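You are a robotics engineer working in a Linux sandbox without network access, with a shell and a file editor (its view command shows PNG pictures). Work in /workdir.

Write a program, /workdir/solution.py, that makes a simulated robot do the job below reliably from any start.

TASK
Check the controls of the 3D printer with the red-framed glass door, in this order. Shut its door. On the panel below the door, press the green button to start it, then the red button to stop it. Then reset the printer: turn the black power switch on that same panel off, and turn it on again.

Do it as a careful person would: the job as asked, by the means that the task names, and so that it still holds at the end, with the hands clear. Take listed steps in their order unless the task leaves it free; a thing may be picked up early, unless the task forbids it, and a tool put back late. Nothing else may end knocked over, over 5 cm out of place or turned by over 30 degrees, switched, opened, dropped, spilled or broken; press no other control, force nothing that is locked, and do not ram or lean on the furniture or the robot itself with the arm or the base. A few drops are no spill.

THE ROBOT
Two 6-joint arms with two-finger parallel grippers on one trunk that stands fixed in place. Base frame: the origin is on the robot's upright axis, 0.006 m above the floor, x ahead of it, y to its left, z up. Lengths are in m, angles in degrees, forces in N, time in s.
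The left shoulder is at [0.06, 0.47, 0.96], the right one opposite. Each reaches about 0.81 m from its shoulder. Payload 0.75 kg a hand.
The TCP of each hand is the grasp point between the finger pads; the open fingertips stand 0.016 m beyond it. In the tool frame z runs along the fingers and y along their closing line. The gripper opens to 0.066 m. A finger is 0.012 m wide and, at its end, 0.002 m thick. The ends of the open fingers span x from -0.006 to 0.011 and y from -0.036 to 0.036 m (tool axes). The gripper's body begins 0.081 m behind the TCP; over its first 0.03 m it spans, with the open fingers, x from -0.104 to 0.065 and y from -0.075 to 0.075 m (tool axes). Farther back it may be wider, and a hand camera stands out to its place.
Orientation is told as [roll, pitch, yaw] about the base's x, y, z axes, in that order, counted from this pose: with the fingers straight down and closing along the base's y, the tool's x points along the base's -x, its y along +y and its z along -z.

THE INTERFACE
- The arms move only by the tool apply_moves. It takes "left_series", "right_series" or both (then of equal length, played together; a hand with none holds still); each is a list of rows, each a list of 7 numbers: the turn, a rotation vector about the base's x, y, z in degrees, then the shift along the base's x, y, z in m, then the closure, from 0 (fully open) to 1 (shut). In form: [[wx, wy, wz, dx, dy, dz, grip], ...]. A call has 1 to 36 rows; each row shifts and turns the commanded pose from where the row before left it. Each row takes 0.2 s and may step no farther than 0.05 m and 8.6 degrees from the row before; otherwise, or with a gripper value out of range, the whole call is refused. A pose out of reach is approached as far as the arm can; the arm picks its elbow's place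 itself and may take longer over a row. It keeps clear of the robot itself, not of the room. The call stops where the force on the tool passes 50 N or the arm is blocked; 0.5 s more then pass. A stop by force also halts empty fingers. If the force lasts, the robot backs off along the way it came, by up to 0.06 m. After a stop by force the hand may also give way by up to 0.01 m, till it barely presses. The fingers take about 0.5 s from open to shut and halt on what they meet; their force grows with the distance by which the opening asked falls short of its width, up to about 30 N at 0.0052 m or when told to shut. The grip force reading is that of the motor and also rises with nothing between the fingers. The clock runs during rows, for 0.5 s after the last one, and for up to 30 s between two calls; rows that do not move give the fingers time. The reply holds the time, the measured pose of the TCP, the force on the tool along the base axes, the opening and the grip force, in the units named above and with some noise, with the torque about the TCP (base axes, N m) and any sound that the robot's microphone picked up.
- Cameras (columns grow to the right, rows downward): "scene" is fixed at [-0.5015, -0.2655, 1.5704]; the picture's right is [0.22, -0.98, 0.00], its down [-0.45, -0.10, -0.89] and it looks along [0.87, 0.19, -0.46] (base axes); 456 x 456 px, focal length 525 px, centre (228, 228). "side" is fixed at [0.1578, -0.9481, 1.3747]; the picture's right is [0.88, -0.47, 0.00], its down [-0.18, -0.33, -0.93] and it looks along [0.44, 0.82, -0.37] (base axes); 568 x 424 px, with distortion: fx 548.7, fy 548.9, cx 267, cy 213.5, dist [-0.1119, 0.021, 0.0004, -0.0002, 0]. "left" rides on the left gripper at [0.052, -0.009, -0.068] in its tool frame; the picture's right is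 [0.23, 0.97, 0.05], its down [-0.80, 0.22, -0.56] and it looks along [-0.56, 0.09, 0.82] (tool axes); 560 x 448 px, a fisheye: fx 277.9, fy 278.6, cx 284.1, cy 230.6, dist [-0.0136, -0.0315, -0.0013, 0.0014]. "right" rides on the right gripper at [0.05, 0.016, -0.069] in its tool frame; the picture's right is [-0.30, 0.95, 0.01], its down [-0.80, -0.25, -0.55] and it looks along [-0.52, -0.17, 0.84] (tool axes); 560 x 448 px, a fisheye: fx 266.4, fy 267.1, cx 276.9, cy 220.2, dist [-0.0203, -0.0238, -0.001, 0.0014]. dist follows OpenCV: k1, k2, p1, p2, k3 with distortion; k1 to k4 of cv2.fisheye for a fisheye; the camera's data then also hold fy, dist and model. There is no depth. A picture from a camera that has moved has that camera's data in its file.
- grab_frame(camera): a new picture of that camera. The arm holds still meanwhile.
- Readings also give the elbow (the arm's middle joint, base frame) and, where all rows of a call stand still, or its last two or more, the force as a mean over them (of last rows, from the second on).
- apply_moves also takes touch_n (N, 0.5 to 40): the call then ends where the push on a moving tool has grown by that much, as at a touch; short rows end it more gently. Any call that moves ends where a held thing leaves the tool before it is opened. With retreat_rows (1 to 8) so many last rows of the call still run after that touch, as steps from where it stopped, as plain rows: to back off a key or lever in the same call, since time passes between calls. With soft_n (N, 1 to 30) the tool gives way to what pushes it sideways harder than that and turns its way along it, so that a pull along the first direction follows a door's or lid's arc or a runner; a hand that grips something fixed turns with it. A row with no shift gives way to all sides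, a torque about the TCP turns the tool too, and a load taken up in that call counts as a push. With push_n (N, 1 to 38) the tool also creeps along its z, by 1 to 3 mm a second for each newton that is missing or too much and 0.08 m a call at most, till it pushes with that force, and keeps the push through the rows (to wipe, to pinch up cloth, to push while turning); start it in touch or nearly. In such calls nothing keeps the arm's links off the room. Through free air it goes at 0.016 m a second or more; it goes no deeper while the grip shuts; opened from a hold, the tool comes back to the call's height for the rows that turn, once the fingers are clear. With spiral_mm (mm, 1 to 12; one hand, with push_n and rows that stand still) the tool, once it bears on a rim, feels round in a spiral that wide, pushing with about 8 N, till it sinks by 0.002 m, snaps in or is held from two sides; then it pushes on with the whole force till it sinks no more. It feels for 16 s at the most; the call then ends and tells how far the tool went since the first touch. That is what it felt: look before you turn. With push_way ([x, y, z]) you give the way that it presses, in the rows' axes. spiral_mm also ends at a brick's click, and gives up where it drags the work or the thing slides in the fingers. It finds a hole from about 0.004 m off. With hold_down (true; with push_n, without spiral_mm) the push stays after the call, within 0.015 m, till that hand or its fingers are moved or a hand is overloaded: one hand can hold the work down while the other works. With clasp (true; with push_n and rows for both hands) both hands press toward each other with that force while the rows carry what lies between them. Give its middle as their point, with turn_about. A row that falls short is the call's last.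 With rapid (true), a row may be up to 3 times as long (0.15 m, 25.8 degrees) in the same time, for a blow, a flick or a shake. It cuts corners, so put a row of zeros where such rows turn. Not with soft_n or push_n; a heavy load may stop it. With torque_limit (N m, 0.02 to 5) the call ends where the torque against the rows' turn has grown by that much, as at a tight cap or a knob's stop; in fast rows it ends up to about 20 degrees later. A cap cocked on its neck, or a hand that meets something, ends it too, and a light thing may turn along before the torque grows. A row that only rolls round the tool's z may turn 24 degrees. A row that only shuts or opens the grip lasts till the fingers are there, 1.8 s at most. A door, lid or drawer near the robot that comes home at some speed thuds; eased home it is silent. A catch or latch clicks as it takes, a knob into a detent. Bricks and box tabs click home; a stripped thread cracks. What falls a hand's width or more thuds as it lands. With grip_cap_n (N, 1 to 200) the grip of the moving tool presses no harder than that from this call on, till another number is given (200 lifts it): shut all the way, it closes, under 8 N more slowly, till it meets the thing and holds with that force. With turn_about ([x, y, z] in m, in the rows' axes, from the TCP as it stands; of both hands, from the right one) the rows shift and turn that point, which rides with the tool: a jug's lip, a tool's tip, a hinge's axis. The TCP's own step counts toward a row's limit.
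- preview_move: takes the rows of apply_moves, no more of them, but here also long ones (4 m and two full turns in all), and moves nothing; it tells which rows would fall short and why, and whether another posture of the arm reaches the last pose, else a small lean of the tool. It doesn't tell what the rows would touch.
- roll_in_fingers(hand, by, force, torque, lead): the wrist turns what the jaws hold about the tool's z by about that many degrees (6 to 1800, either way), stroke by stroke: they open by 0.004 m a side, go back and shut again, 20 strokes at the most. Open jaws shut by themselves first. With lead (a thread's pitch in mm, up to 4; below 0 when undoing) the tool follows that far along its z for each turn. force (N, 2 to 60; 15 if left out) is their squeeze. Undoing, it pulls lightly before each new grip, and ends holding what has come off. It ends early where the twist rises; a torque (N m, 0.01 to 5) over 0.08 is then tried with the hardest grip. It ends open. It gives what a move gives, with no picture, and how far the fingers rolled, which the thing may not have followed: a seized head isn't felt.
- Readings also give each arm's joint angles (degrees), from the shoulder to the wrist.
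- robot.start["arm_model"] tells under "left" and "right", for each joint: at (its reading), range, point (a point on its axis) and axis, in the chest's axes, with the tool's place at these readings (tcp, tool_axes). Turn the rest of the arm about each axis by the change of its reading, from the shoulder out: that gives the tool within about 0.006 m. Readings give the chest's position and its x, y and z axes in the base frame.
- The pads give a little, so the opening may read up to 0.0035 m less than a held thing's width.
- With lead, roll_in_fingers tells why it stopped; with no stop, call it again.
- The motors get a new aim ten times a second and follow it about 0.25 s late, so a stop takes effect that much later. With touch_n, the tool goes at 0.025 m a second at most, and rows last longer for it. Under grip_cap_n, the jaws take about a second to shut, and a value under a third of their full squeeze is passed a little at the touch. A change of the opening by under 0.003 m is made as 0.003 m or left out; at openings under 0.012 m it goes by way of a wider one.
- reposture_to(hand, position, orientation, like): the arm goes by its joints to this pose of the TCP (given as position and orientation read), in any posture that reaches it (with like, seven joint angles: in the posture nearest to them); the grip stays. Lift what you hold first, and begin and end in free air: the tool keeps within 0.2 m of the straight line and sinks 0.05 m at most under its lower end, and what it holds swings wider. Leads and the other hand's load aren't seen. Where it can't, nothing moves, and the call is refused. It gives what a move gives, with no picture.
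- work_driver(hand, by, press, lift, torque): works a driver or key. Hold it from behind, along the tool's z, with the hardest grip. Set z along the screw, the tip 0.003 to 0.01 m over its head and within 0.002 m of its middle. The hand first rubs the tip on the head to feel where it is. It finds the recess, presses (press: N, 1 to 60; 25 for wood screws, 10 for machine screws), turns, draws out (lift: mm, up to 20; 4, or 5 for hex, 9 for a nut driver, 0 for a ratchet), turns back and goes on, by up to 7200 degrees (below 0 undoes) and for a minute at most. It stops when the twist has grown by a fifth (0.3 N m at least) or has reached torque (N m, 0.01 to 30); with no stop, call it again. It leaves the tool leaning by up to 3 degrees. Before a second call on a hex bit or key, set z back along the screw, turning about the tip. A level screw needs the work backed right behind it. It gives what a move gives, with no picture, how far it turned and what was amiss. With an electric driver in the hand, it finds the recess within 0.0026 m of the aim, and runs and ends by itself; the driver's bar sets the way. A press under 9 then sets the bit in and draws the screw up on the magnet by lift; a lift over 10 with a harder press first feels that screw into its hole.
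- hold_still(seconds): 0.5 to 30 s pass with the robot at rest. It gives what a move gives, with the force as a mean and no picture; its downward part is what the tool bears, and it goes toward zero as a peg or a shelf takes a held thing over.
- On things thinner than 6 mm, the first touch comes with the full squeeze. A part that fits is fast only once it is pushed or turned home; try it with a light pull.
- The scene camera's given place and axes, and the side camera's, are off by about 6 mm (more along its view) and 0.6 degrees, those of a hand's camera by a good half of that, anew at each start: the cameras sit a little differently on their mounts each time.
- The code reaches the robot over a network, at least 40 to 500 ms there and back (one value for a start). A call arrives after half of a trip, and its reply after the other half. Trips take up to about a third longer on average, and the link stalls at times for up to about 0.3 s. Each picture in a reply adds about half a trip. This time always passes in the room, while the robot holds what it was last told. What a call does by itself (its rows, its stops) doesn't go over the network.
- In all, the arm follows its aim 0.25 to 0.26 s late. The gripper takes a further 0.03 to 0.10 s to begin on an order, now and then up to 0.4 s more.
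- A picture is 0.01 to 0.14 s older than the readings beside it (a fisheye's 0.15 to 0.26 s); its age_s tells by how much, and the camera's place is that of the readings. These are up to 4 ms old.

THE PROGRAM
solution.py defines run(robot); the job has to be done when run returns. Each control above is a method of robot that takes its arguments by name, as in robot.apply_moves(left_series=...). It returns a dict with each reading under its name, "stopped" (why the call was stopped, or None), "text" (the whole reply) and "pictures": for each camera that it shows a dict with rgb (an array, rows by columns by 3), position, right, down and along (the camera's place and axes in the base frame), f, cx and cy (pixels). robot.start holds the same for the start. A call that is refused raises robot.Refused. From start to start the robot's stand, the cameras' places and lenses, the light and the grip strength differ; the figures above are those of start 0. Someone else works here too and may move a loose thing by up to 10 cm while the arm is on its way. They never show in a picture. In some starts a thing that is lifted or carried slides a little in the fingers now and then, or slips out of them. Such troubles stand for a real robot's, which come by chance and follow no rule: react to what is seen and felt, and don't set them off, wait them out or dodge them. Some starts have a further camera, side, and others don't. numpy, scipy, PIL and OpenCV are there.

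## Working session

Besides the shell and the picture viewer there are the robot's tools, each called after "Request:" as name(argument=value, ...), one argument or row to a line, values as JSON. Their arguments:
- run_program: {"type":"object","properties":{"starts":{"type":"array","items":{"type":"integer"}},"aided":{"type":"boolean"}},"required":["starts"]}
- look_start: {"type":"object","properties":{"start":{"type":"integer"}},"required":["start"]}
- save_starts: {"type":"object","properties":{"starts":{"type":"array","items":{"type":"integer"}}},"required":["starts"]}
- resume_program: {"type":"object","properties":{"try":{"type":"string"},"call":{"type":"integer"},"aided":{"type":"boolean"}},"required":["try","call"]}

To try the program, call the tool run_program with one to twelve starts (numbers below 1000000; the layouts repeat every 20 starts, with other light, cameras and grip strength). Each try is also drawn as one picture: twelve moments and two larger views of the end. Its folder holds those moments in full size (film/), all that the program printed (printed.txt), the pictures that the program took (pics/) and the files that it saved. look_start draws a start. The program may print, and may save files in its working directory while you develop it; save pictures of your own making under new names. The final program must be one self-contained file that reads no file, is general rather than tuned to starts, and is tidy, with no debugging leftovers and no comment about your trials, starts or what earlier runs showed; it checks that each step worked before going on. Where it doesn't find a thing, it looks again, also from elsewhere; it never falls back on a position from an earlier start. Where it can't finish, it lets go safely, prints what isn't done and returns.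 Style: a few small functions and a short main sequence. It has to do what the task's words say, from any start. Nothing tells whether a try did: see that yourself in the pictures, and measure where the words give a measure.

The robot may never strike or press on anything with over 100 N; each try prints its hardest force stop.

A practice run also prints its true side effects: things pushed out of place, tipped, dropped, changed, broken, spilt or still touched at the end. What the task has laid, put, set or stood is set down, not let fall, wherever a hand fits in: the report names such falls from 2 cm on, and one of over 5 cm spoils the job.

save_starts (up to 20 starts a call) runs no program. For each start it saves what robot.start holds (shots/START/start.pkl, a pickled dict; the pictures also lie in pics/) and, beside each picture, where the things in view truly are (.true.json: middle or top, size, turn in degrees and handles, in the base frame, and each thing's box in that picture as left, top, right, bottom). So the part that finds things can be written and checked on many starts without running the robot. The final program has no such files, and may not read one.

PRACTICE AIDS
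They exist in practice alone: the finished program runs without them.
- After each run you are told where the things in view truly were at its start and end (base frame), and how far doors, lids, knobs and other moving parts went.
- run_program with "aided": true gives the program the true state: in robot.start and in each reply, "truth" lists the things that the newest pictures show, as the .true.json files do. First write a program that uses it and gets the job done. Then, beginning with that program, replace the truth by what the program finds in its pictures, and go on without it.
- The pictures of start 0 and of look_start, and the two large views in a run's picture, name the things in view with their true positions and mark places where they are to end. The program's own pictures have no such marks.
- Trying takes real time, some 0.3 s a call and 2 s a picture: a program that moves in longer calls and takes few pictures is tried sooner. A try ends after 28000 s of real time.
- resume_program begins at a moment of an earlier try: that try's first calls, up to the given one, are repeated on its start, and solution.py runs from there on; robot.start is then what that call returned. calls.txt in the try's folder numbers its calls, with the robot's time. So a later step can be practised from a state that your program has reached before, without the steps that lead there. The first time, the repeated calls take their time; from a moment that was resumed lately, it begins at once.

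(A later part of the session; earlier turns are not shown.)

View /workdir/pics/m_scene0.png

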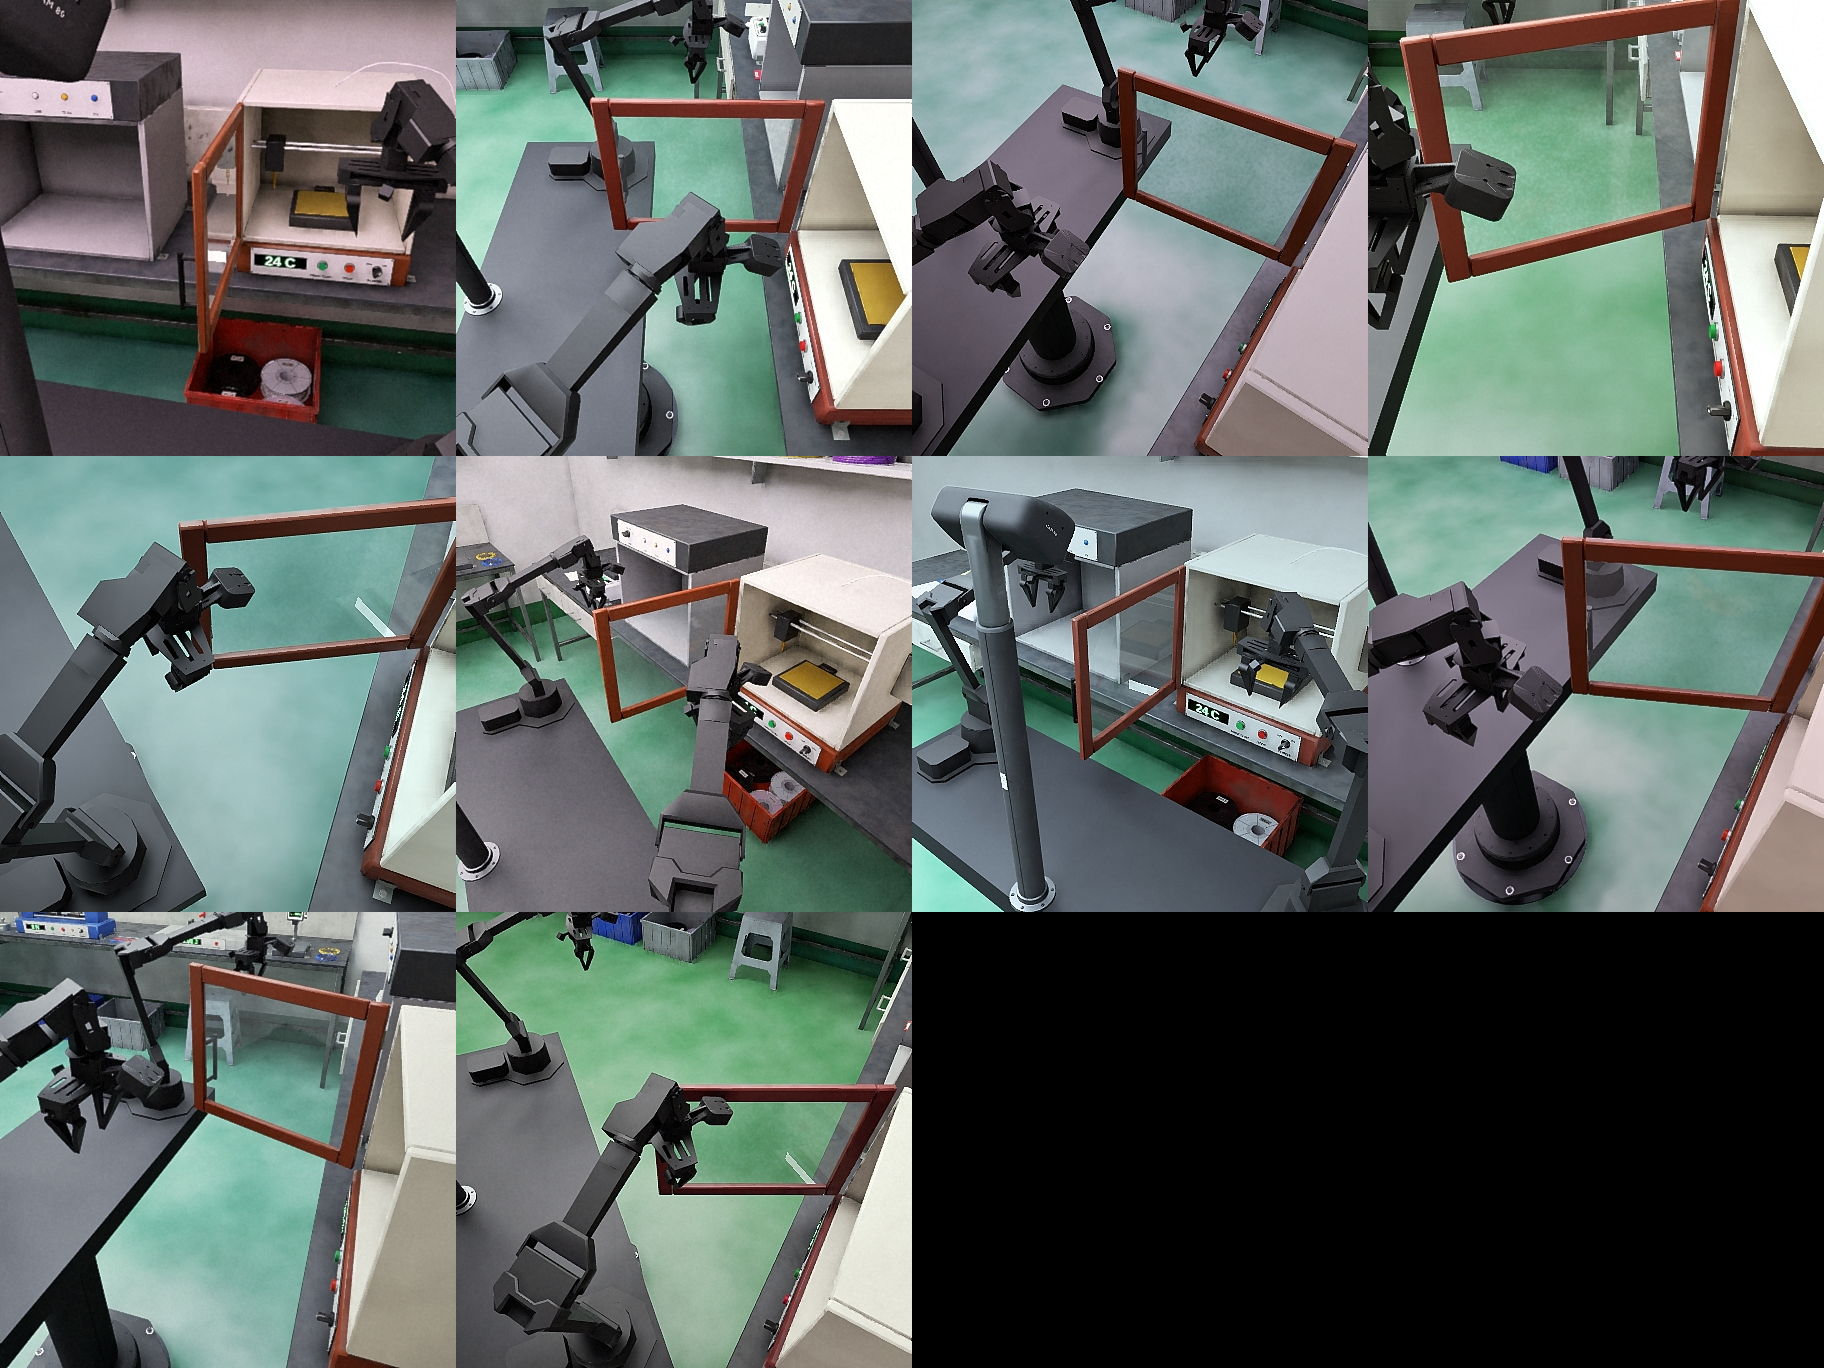

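View /workdir/pics/m_scene1.png

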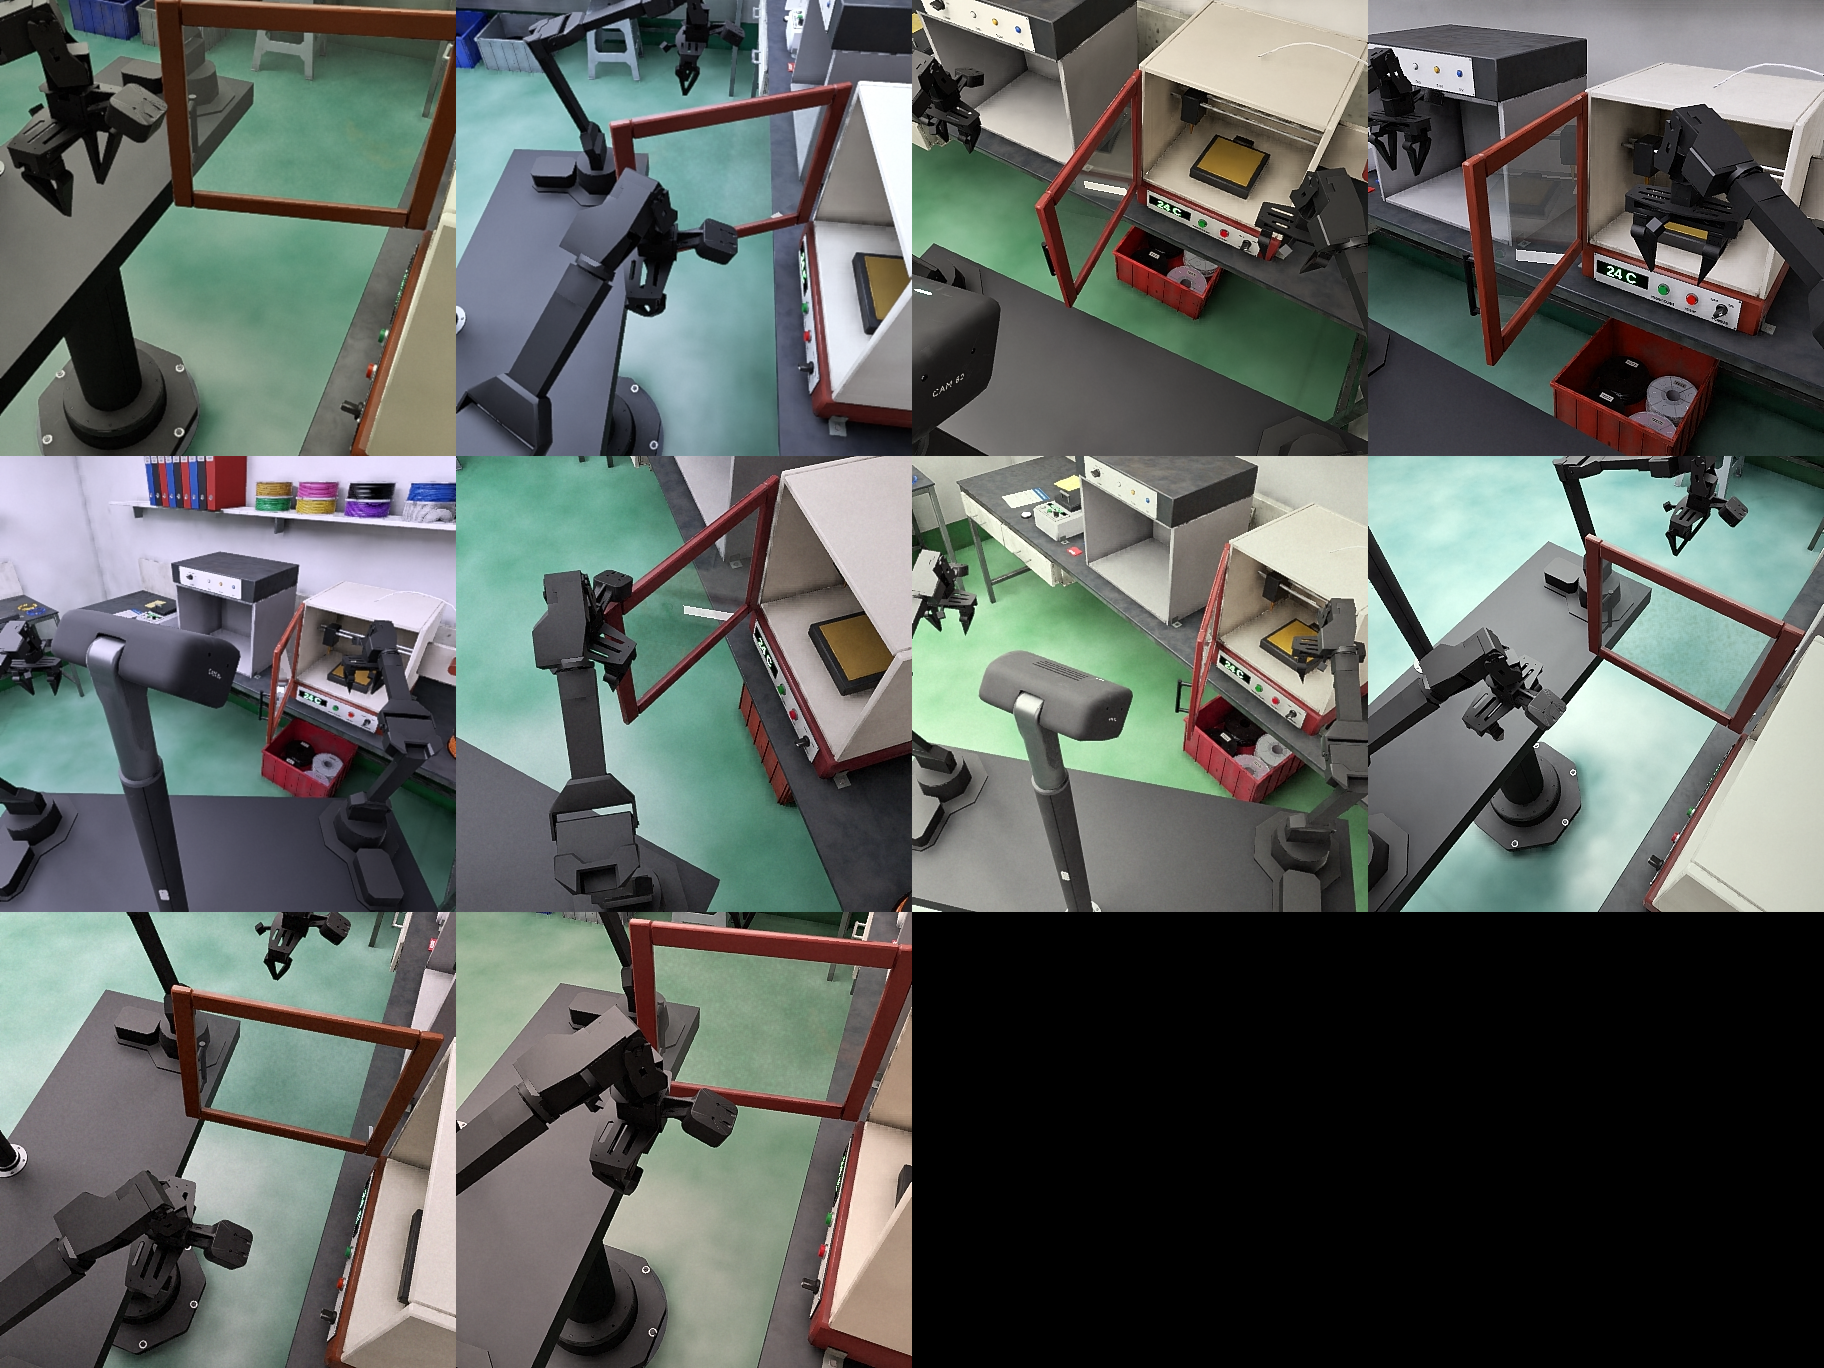

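View /workdir/pics/m_right0.png

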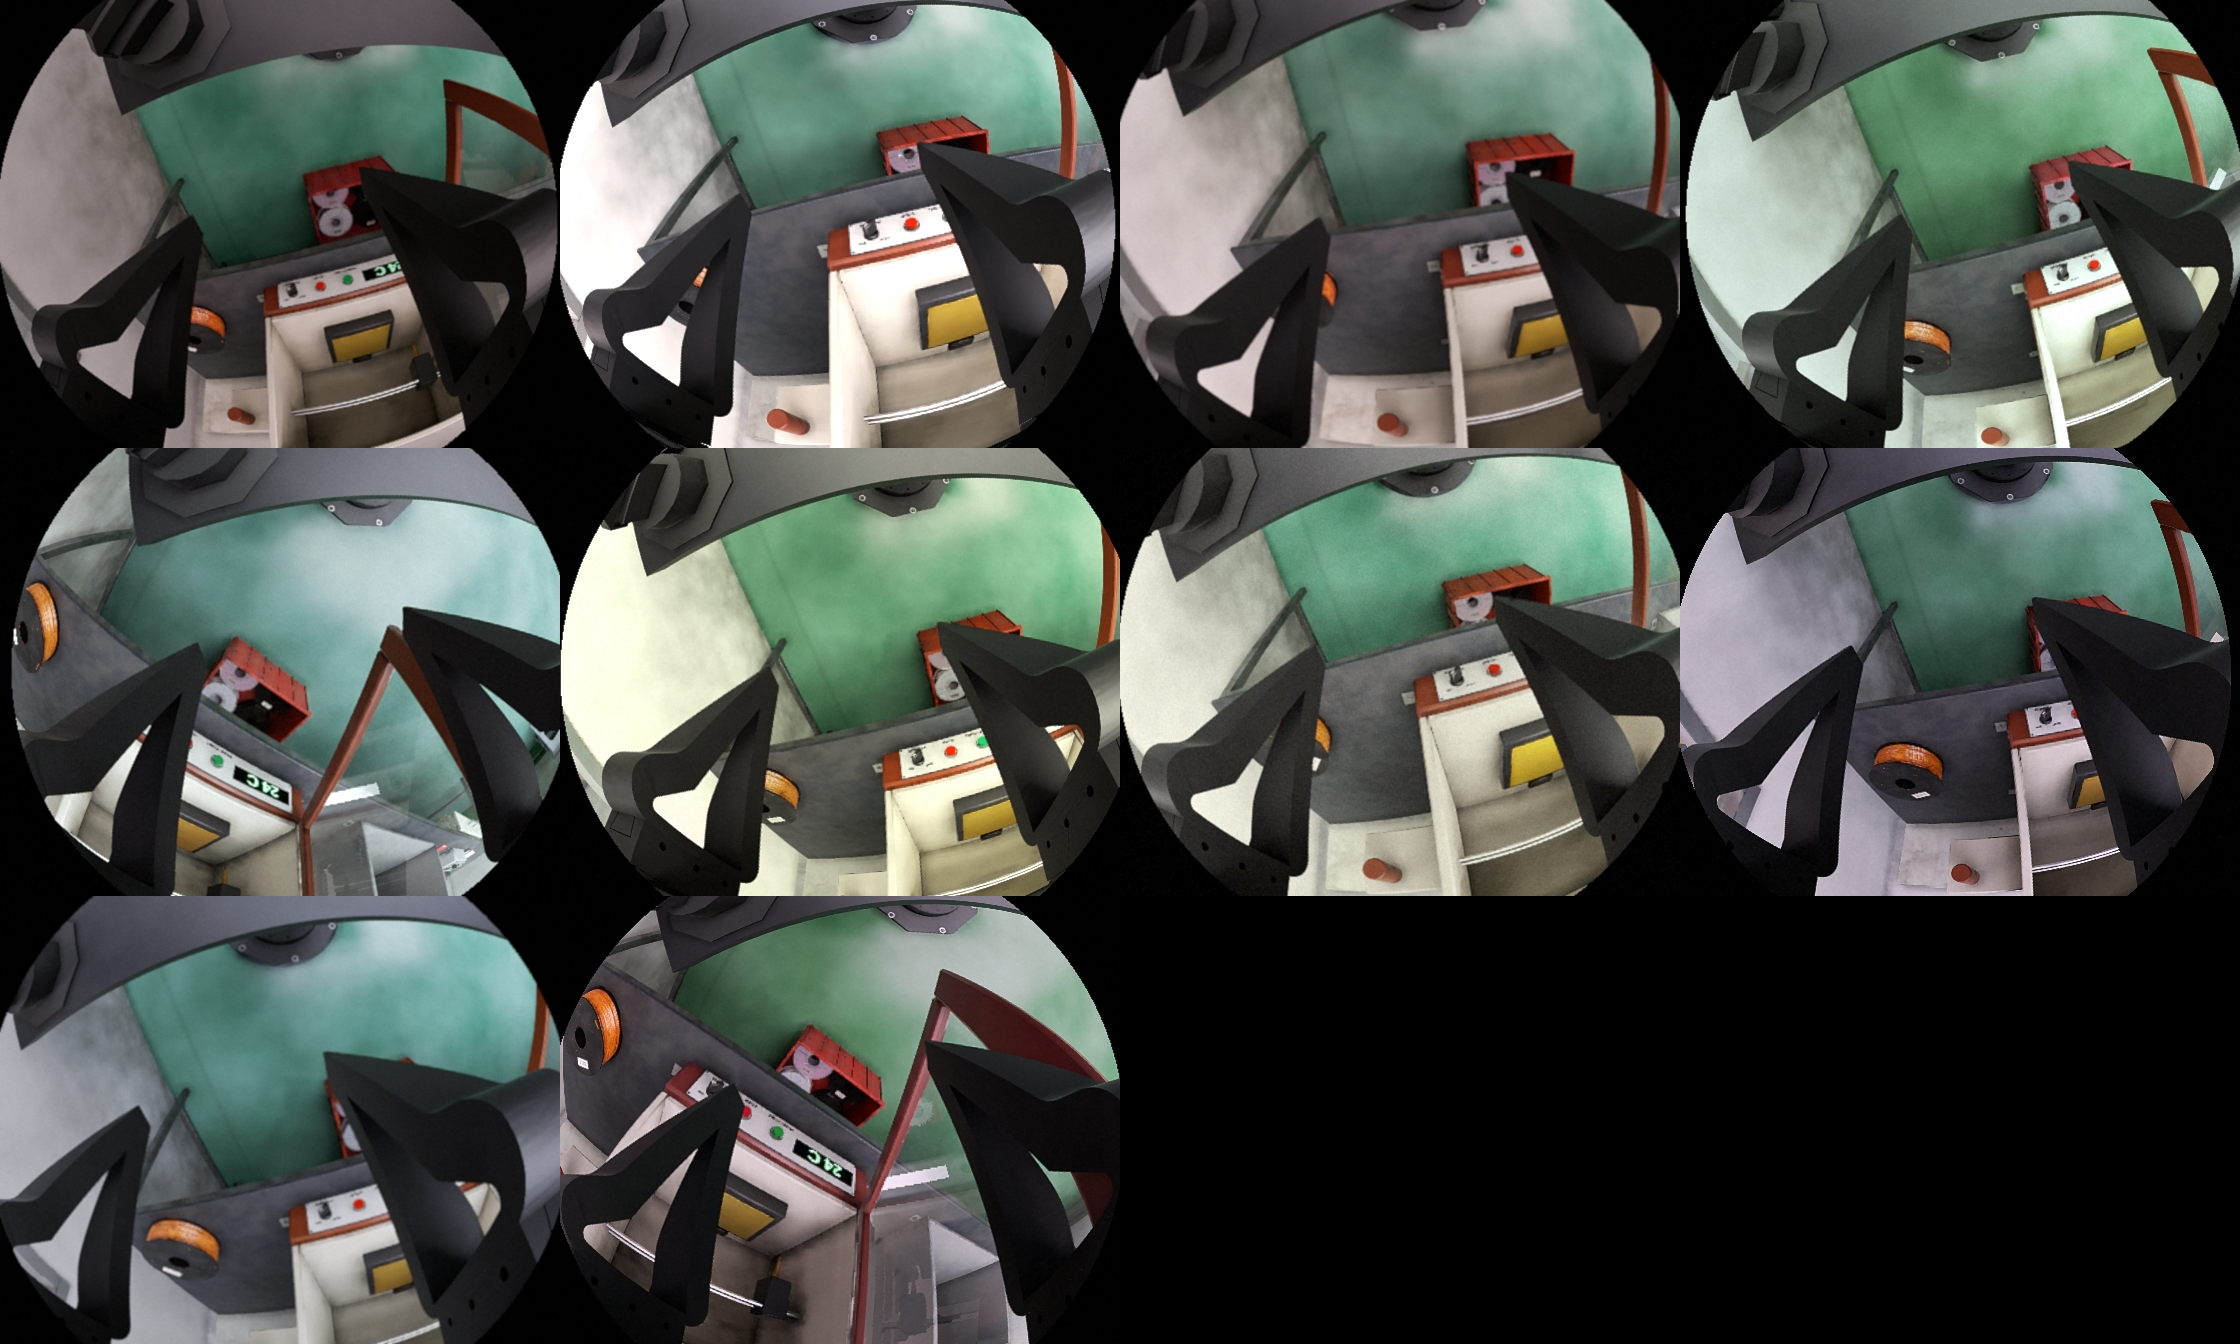

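```bash
cd /workdir; python3 - <<'E'
import pickle,numpy as np
from PIL import Image
ims=[Image.fromarray(pickle.load(open(f'/workdir/shots/{i}/start.pkl','rb'))['pictures']['side']['rgb']).resize((380,284)) for i in range(20)]
w,h=ims[0].size
M=Image.new('RGB',(w*5,h*4))
for j,im in enumerate(ims): M.paste(im,((j%5)*w,(j//5)*h))
M.save(f'/workdir/pics/m_side.png')
E
```

```text
(no output)
```

View /workdir/pics/m_side.png

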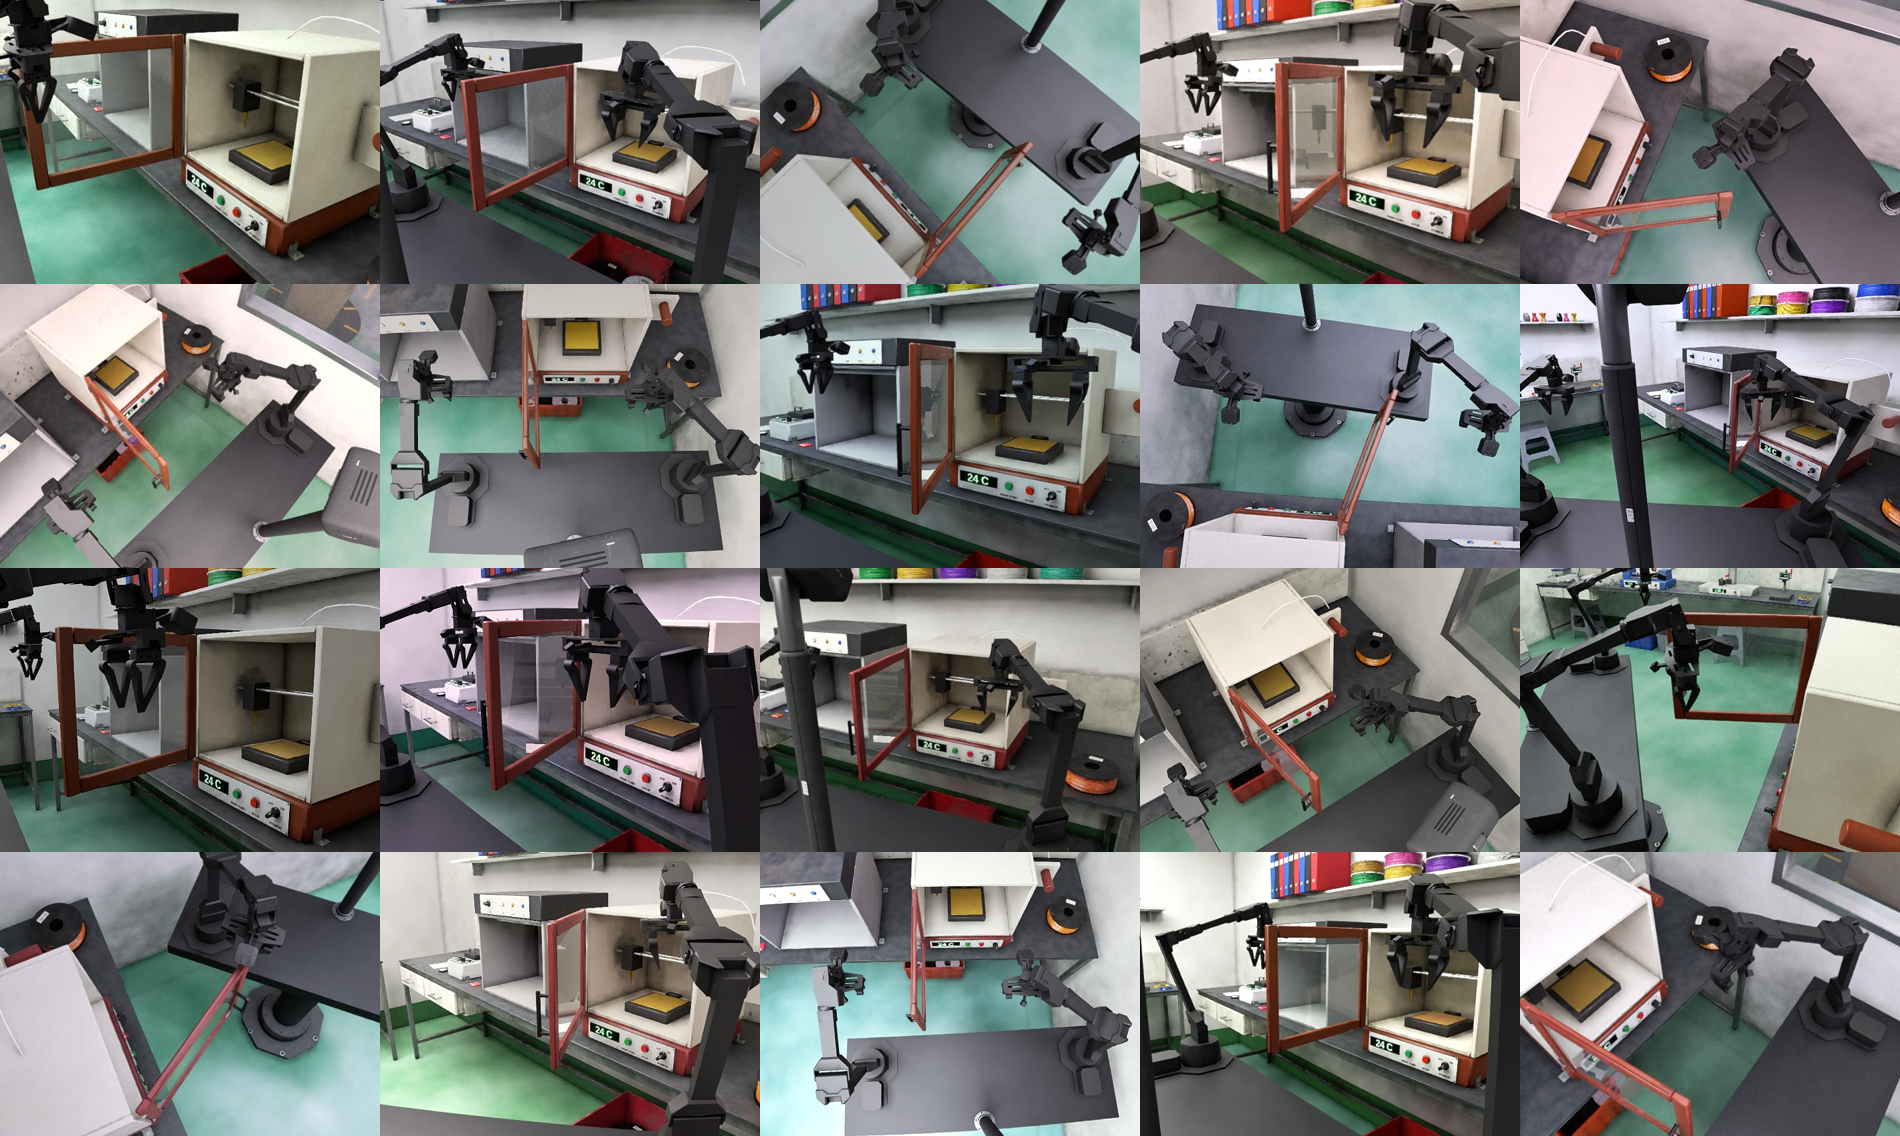

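Request:
save_starts(
  starts=[20,21,22,23,24,25,26,27,28,29,30,31,32,33,34,35,36,37,38,39],
)

```text
shots/20: start.pkl, pics/000_scene.true.json, pics/000_right.true.json, pics/000_left.true.json, pics/000_side.true.json
shots/21: start.pkl, pics/000_scene.true.json, pics/000_right.true.json, pics/000_left.true.json, pics/000_side.true.json
shots/22: start.pkl, pics/000_scene.true.json, pics/000_right.true.json, pics/000_left.true.json, pics/000_side.true.json
shots/23: start.pkl, pics/000_scene.true.json, pics/000_right.true.json, pics/000_left.true.json, pics/000_side.true.json
shots/24: start.pkl, pics/000_scene.true.json, pics/000_right.true.json, pics/000_left.true.json, pics/000_side.true.json
shots/25: start.pkl, pics/000_scene.true.json, pics/000_right.true.json, pics/000_left.true.json, pics/000_side.true.json
shots/26: start.pkl, pics/000_scene.true.json, pics/000_right.true.json, pics/000_left.true.json, pics/000_side.true.json
shots/27: start.pkl, pics/000_scene.true.json, pics/000_right.true.json, pics/000_left.true.json, pics/000_side.true.json
shots/28: start.pkl, pics/000_scene.true.json, pics/000_right.true.json, pics/000_left.true.json, pics/000_side.true.json
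shots/29: start.pkl, pics/000_scene.true.json, pics/000_right.true.json, pics/000_left.true.json, pics/000_side.true.json
shots/30: start.pkl, pics/000_scene.true.json, pics/000_right.true.json, pics/000_left.true.json, pics/000_side.true.json
shots/31: start.pkl, pics/000_scene.true.json, pics/000_right.true.json, pics/000_left.true.json, pics/000_side.true.json
shots/32: start.pkl, pics/000_scene.true.json, pics/000_right.true.json, pics/000_left.true.json, pics/000_side.true.json
shots/33: start.pkl, pics/000_scene.true.json, pics/000_right.true.json, pics/000_left.true.json, pics/000_side.true.json
shots/34: start.pkl, pics/000_scene.true.json, pics/000_right.true.json, pics/000_left.true.json, pics/000_side.true.json
shots/35: start.pkl, pics/000_scene.true.json, pics/000_right.true.json, pics/000_left.true.json, pics/000_side.true.json
shots/36: start.pkl, pics/000_scene.true.json, pics/000_right.true.json, pics/000_left.true.json, pics/000_side.true.json
shots/37: start.pkl, pics/000_scene.true.json, pics/000_right.true.json, pics/000_left.true.json, pics/000_side.true.json
shots/38: start.pkl, pics/000_scene.true.json, pics/000_right.true.json, pics/000_left.true.json, pics/000_side.true.json
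shots/39: start.pkl, pics/000_scene.true.json, pics/000_right.true.json, pics/000_left.true.json, pics/000_side.true.json
```

```bash
cd /workdir; cat > summ.py <<'E'
import pickle,json,sys,os,numpy as np
def truth(i):
    t={}
    for c in ['scene','right','left','side']:
        f=f'/workdir/shots/{i}/pics/000_{c}.true.json'
        if os.path.exists(f):
            for x in json.load(open(f))['things']: t[x['name']]=x
    return t
if __name__=='__main__':
  for i in sorted((int(d) for d in os.listdir('shots')),key=lambda i:(i%20,i)):
    if len(sys.argv)>1 and i<int(sys.argv[1]): continue
    s=pickle.load(open(f'shots/{i}/start.pkl','rb'))
    t=truth(i)
    d=t['test printer door'];g=t['test printer print cube button'];r=t['test printer stop button'];k=t['test printer power switch']
    P=np.array(d['pivot']);K=np.array(k['pivot'])
    yaw=np.arctan2(*(P-K)[[1,0]])-np.pi/2
    R=np.array([[np.cos(yaw),np.sin(yaw),0],[-np.sin(yaw),np.cos(yaw),0],[0,0,1]])
    a=yaw-np.radians(d['now']);R2=np.array([[np.cos(a),np.sin(a),0],[-np.sin(a),np.cos(a),0],[0,0,1]])
    f=lambda v:' '.join('%.0f'%(1000*x) for x in v)
    print(i,len(s['pictures']),'P',f(P),'yaw %.1f'%np.degrees(yaw),'open',d['now'],'g',f(R@(g['handles'][0]-P)),'k',f(R@(K-P)),k['now'],'h',f(R2@(d['handles'][0]-P)),'L',f(s['left_position']),'R',f(s['right_position']))
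E
python3 summ.py
```

```text
0 4 P 665 -38 909 yaw 1.8 open 90.1 g -11 -223 -45 k -0 -358 -45 90.0 h -36 -401 135 L 300 470 1157 R 231 -350 1204
20 4 P 665 -37 909 yaw 1.9 open 90.1 g -11 -223 -45 k -0 -358 -45 90.0 h -36 -401 135 L 300 470 1157 R 283 -377 1151
1 4 P 532 151 911 yaw -0.5 open 91.2 g -11 -223 -46 k 0 -358 -46 90.0 h -35 -401 135 L 300 470 1158 R 288 -207 1151
21 4 P 532 151 911 yaw -0.5 open 91.2 g -11 -223 -46 k 0 -358 -46 90.0 h -35 -401 135 L 300 470 1158 R 310 -281 1152
2 4 P 663 199 921 yaw -6.7 open 84.5 g -11 -223 -45 k 0 -358 -45 90.0 h -35 -401 135 L 300 470 1158 R 292 -201 1184
22 4 P 663 199 921 yaw -6.7 open 84.5 g -11 -223 -45 k 0 -358 -45 90.0 h -35 -401 135 L 301 471 1179 R 253 -143 1184
3 4 P 644 235 916 yaw -1.3 open 66.7 g -11 -222 -45 k -0 -358 -45 90.0 h -35 -401 135 L 300 470 1158 R 289 -206 1157
23 4 P 644 236 916 yaw -1.3 open 66.7 g -11 -223 -45 k -0 -358 -45 90.0 h -34 -402 135 L 299 470 1158 R 293 -200 1157
4 4 P 747 -435 923 yaw -50.4 open 63.3 g -11 -223 -46 k -0 -358 -46 90.0 h -35 -401 135 L 300 470 1163 R 263 -378 1165
24 4 P 747 -435 923 yaw -50.5 open 63.3 g -11 -223 -46 k 0 -359 -46 90.0 h -35 -401 135 L 300 470 1163 R 277 -410 1165
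5 4 P 639 169 922 yaw 5.4 open 97.5 g -11 -223 -45 k -0 -359 -45 90.0 h -36 -401 135 L 300 470 1159 R 284 -212 1163
25 4 P 639 169 922 yaw 5.4 open 97.5 g -11 -223 -45 k -0 -359 -45 90.0 h -36 -401 135 L 300 470 1159 R 304 -181 1163
6 4 P 526 176 906 yaw -0.6 open 86.5 g -11 -223 -46 k -0 -358 -46 90.0 h -36 -401 135 L 300 470 1158 R 272 -228 1146
26 4 P 526 176 906 yaw -0.6 open 86.5 g -11 -223 -46 k -0 -358 -46 90.0 h -36 -401 135 L 300 470 1158 R 299 -191 1146
7 4 P 635 234 908 yaw 0.5 open 66.8 g -11 -223 -46 k -0 -358 -46 90.0 h -35 -401 135 L 300 470 1158 R 285 -211 1149
27 4 P 635 234 908 yaw 0.5 open 66.8 g -11 -223 -46 k -0 -358 -46 90.0 h -35 -401 135 L 300 470 1158 R 283 -214 1149
8 4 P 646 272 914 yaw 5.0 open 108.1 g -11 -223 -46 k -0 -358 -46 90.0 h -35 -401 135 L 258 653 1149 R 272 -101 1153
28 4 P 646 272 914 yaw 5.0 open 108.1 g -11 -223 -46 k -0 -358 -46 90.0 h -35 -401 135 L 254 651 1156 R 267 -112 1154
9 4 P 681 -374 919 yaw -51.6 open 60.3 g -11 -223 -45 k 0 -357 -45 90.0 h -35 -401 135 L 300 470 1158 R 271 -318 1161
29 4 P 681 -374 919 yaw -51.6 open 60.3 g -11 -223 -45 k 0 -357 -45 90.0 h -35 -401 135 L 300 470 1157 R 286 -365 1206
10 4 P 689 109 909 yaw -1.6 open 73.5 g -12 -222 -45 k -0 -358 -45 90.0 h -35 -401 135 L 300 470 1157 R 312 -279 1150
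30 4 P 689 109 909 yaw -1.6 open 73.5 g -12 -222 -45 k -0 -358 -45 90.0 h -35 -401 135 L 300 470 1157 R 283 -309 1150
11 4 P 596 281 914 yaw -3.5 open 67.0 g -11 -222 -46 k -0 -358 -46 90.0 h -35 -400 134 L 300 470 1157 R 273 -100 1153
31 4 P 596 281 914 yaw -3.5 open 67.0 g -11 -222 -46 k -0 -358 -46 90.0 h -35 -400 134 L 300 471 1157 R 263 -124 1153
12 4 P 575 157 909 yaw -5.5 open 81.6 g -11 -223 -45 k -0 -358 -45 90.0 h -35 -402 135 L 300 470 1157 R 315 -276 1150
32 4 P 575 157 909 yaw -5.5 open 81.6 g -11 -223 -45 k -0 -358 -45 90.0 h -35 -402 135 L 300 470 1157 R 286 -210 1150
13 4 P 573 227 916 yaw 0.3 open 79.1 g -11 -223 -46 k -0 -358 -46 90.0 h -35 -401 135 L 300 470 1157 R 254 -140 1156
33 4 P 573 227 916 yaw 0.3 open 79.1 g -11 -223 -46 k -0 -358 -46 90.0 h -35 -401 135 L 300 470 1157 R 292 -201 1157
14 4 P 733 -369 923 yaw -38.8 open 71.3 g -11 -223 -45 k -0 -358 -45 90.0 h -34 -401 135 L 300 470 1161 R 318 -493 1165
34 4 P 733 -369 923 yaw -38.8 open 71.3 g -11 -223 -45 k -0 -358 -45 90.0 h -34 -401 135 L 301 470 1197 R 286 -418 1200
15 4 P 770 -396 918 yaw -45.3 open 59.4 g -11 -223 -45 k -0 -359 -45 90.0 h -34 -401 135 L 300 470 1158 R 286 -306 1204
35 4 P 770 -396 918 yaw -45.3 open 59.4 g -11 -223 -45 k -0 -359 -45 90.0 h -34 -401 135 L 300 471 1158 R 299 -398 1160
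16 4 P 714 -178 916 yaw -38.7 open 54.4 g -11 -223 -45 k -0 -359 -45 90.0 h -36 -400 135 L 301 470 1192 R 305 -441 1196
36 4 P 714 -178 916 yaw -38.8 open 54.4 g -11 -223 -45 k -0 -358 -45 90.0 h -35 -401 135 L 300 470 1157 R 302 -382 1157
17 4 P 618 238 918 yaw -1.9 open 89.2 g -12 -223 -46 k -0 -358 -46 90.0 h -34 -401 134 L 300 470 1158 R 265 -119 1157
37 4 P 618 238 918 yaw -1.9 open 89.2 g -12 -224 -46 k -0 -358 -46 90.0 h -34 -401 134 L 300 470 1158 R 303 -184 1157
18 4 P 601 233 920 yaw -2.6 open 84.1 g -11 -223 -45 k 0 -358 -45 90.0 h -35 -401 135 L 300 470 1158 R 301 -187 1161
38 4 P 601 233 920 yaw -2.6 open 84.1 g -11 -223 -45 k 0 -358 -45 90.0 h -35 -401 135 L 300 470 1158 R 262 -125 1160
19 4 P 603 227 915 yaw -3.5 open 80.9 g -10 -222 -46 k -0 -358 -46 90.0 h -35 -401 135 L 300 470 1158 R 306 -180 1155
39 4 P 603 227 915 yaw -3.5 open 80.9 g -10 -222 -46 k -0 -358 -46 90.0 h -35 -401 135 L 300 470 1158 R 284 -213 1156
```

```bash
cd /workdir; cat > dev.py <<'E'
import pickle,json,os,numpy as np,cv2
from PIL import Image
from summ import truth
def load(i): return pickle.load(open(f'/workdir/shots/{i}/start.pkl','rb'))
def Rz(a): return np.array([[np.cos(a),-np.sin(a),0],[np.sin(a),np.cos(a),0],[0,0,1]])
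def pose(i):
    t=truth(i%20) if not os.path.exists(f'/workdir/shots/{i}') else truth(i)
    d=t['test printer door'];k=t['test printer power switch']
    P=np.array(d['pivot']);K=np.array(k['pivot'])
    return P,np.arctan2(*(P-K)[[1,0]])-np.pi/2,np.radians(d['now'])
def project(c,X):
    v=(np.asarray(X)-c['position'])@np.array([c['right'],c['down'],c['along']]).T
    r=np.hypot(v[...,0],v[...,1])+1e-12
    if c.get('model')=='fisheye':
        th=np.arctan2(r,v[...,2]);k=c['dist'];s=th*(1+k[0]*th**2+k[1]*th**4+k[2]*th**6+k[3]*th**8)/r
    else:
        k=c.get('dist',[0,0]);q=(r/v[...,2])**2;s=(1+k[0]*q+k[1]*q*q)/v[...,2]
    return np.stack([c['cx']+c['f']*s*v[...,0],c['cy']+c.get('fy',c['f'])*s*v[...,1]],-1)
def rect(c,o,u,v,nu,nv):
    X=o+np.arange(nu)[None,:,None]*u+np.arange(nv)[:,None,None]*v
    p=project(c,X).astype(np.float32)-0.5
    return cv2.remap(c['rgb'],p[...,0],p[...,1],cv2.INTER_CUBIC)
def mont(ims,n,f):
    ims=[Image.fromarray(i) if isinstance(i,np.ndarray) else i for i in ims]
    w=max(i.size[0] for i in ims);h=max(i.size[1] for i in ims)
    M=Image.new('RGB',(w*n,h*((len(ims)+n-1)//n)))
    for j,im in enumerate(ims): M.paste(im,((j%n)*w,(j//n)*h))
    M.save(f)
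E
python3 - <<'E'
from dev import *
ims=[]
for i,c in [(0,'side'),(13,'scene'),(7,'side')]:
    P,y,a=pose(i);R=Rz(y);cam=load(i)['pictures'][c]
    # front plane, 1mm/px: y from .05 to -.5 ; z from .42 to -.13
    im=rect(cam,P+R@[0,.05,.42],R@[0,-.001,0],R@[0,0,-.001],550,550).copy()
    for k in range(0,550,50):
        for l in range(20,550,50): cv2.circle(im,(k,l),1,(0,255,255),-1)
    ims.append(im)
for i,c in [(0,'side'),(3,'scene'),(1,'scene')]:
    P,y,a=pose(i);R=Rz(y-a);cam=load(i)['pictures'][c]
    im=rect(cam,P+R@[0,.05,.42],R@[0,-.001,0],R@[0,0,-.001],550,550).copy()
    for k in range(0,550,50):
        for l in range(20,550,50): cv2.circle(im,(k,l),1,(0,255,255),-1)
    ims.append(im)
mont(ims,3,'pics/a.png')
E
```

```text
(no output)
```

View /workdir/pics/a.png

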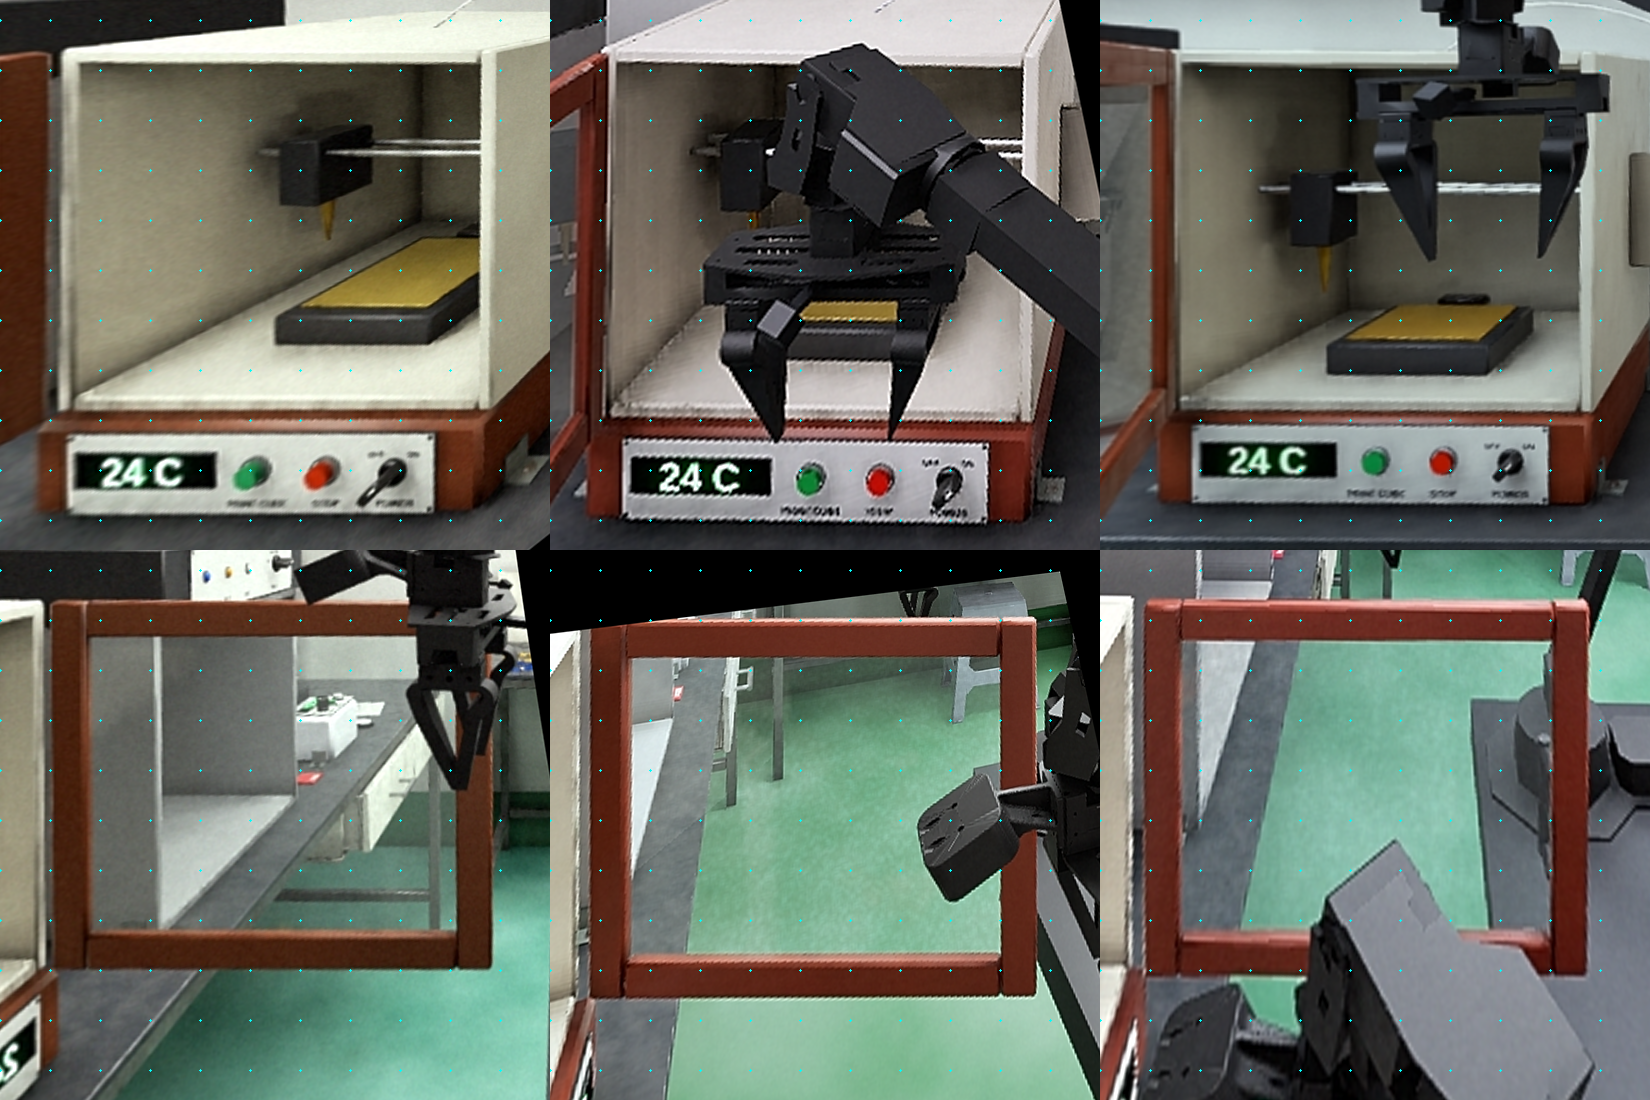

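```bash
cd /workdir; python3 - <<'E'
from dev import *
ims=[]
def grid(im,s):
    im=im.copy()
    for k in range(0,im.shape[1],s):
        for l in range(0,im.shape[0],s): cv2.circle(im,(k,l),1,(255,255,0),-1)
    return im
for i,c in [(4,'scene'),(19,'scene'),(8,'side')]:
    P,y,a=pose(i);R=Rz(y);cam=load(i)['pictures'][c]
    # bench plane 2mm/px: y from .3 to -.8 ; x from .4 down to -.4
    ims.append(grid(rect(cam,P+R@[.4,.3,-.091],R@[0,-.002,0],R@[-.002,0,0],550,400),50))
for i,c in [(6,'side'),(17,'side'),(8,'side')]:
    cam=load(i)['pictures'][c]
    ims.append(grid(rect(cam,np.array([.4,.7,.833]),np.array([0,-.0025,0]),np.array([-.0025,0,0]),560,400),40))
mont(ims,3,'pics/a.png')
E
```

```text
(no output)
```

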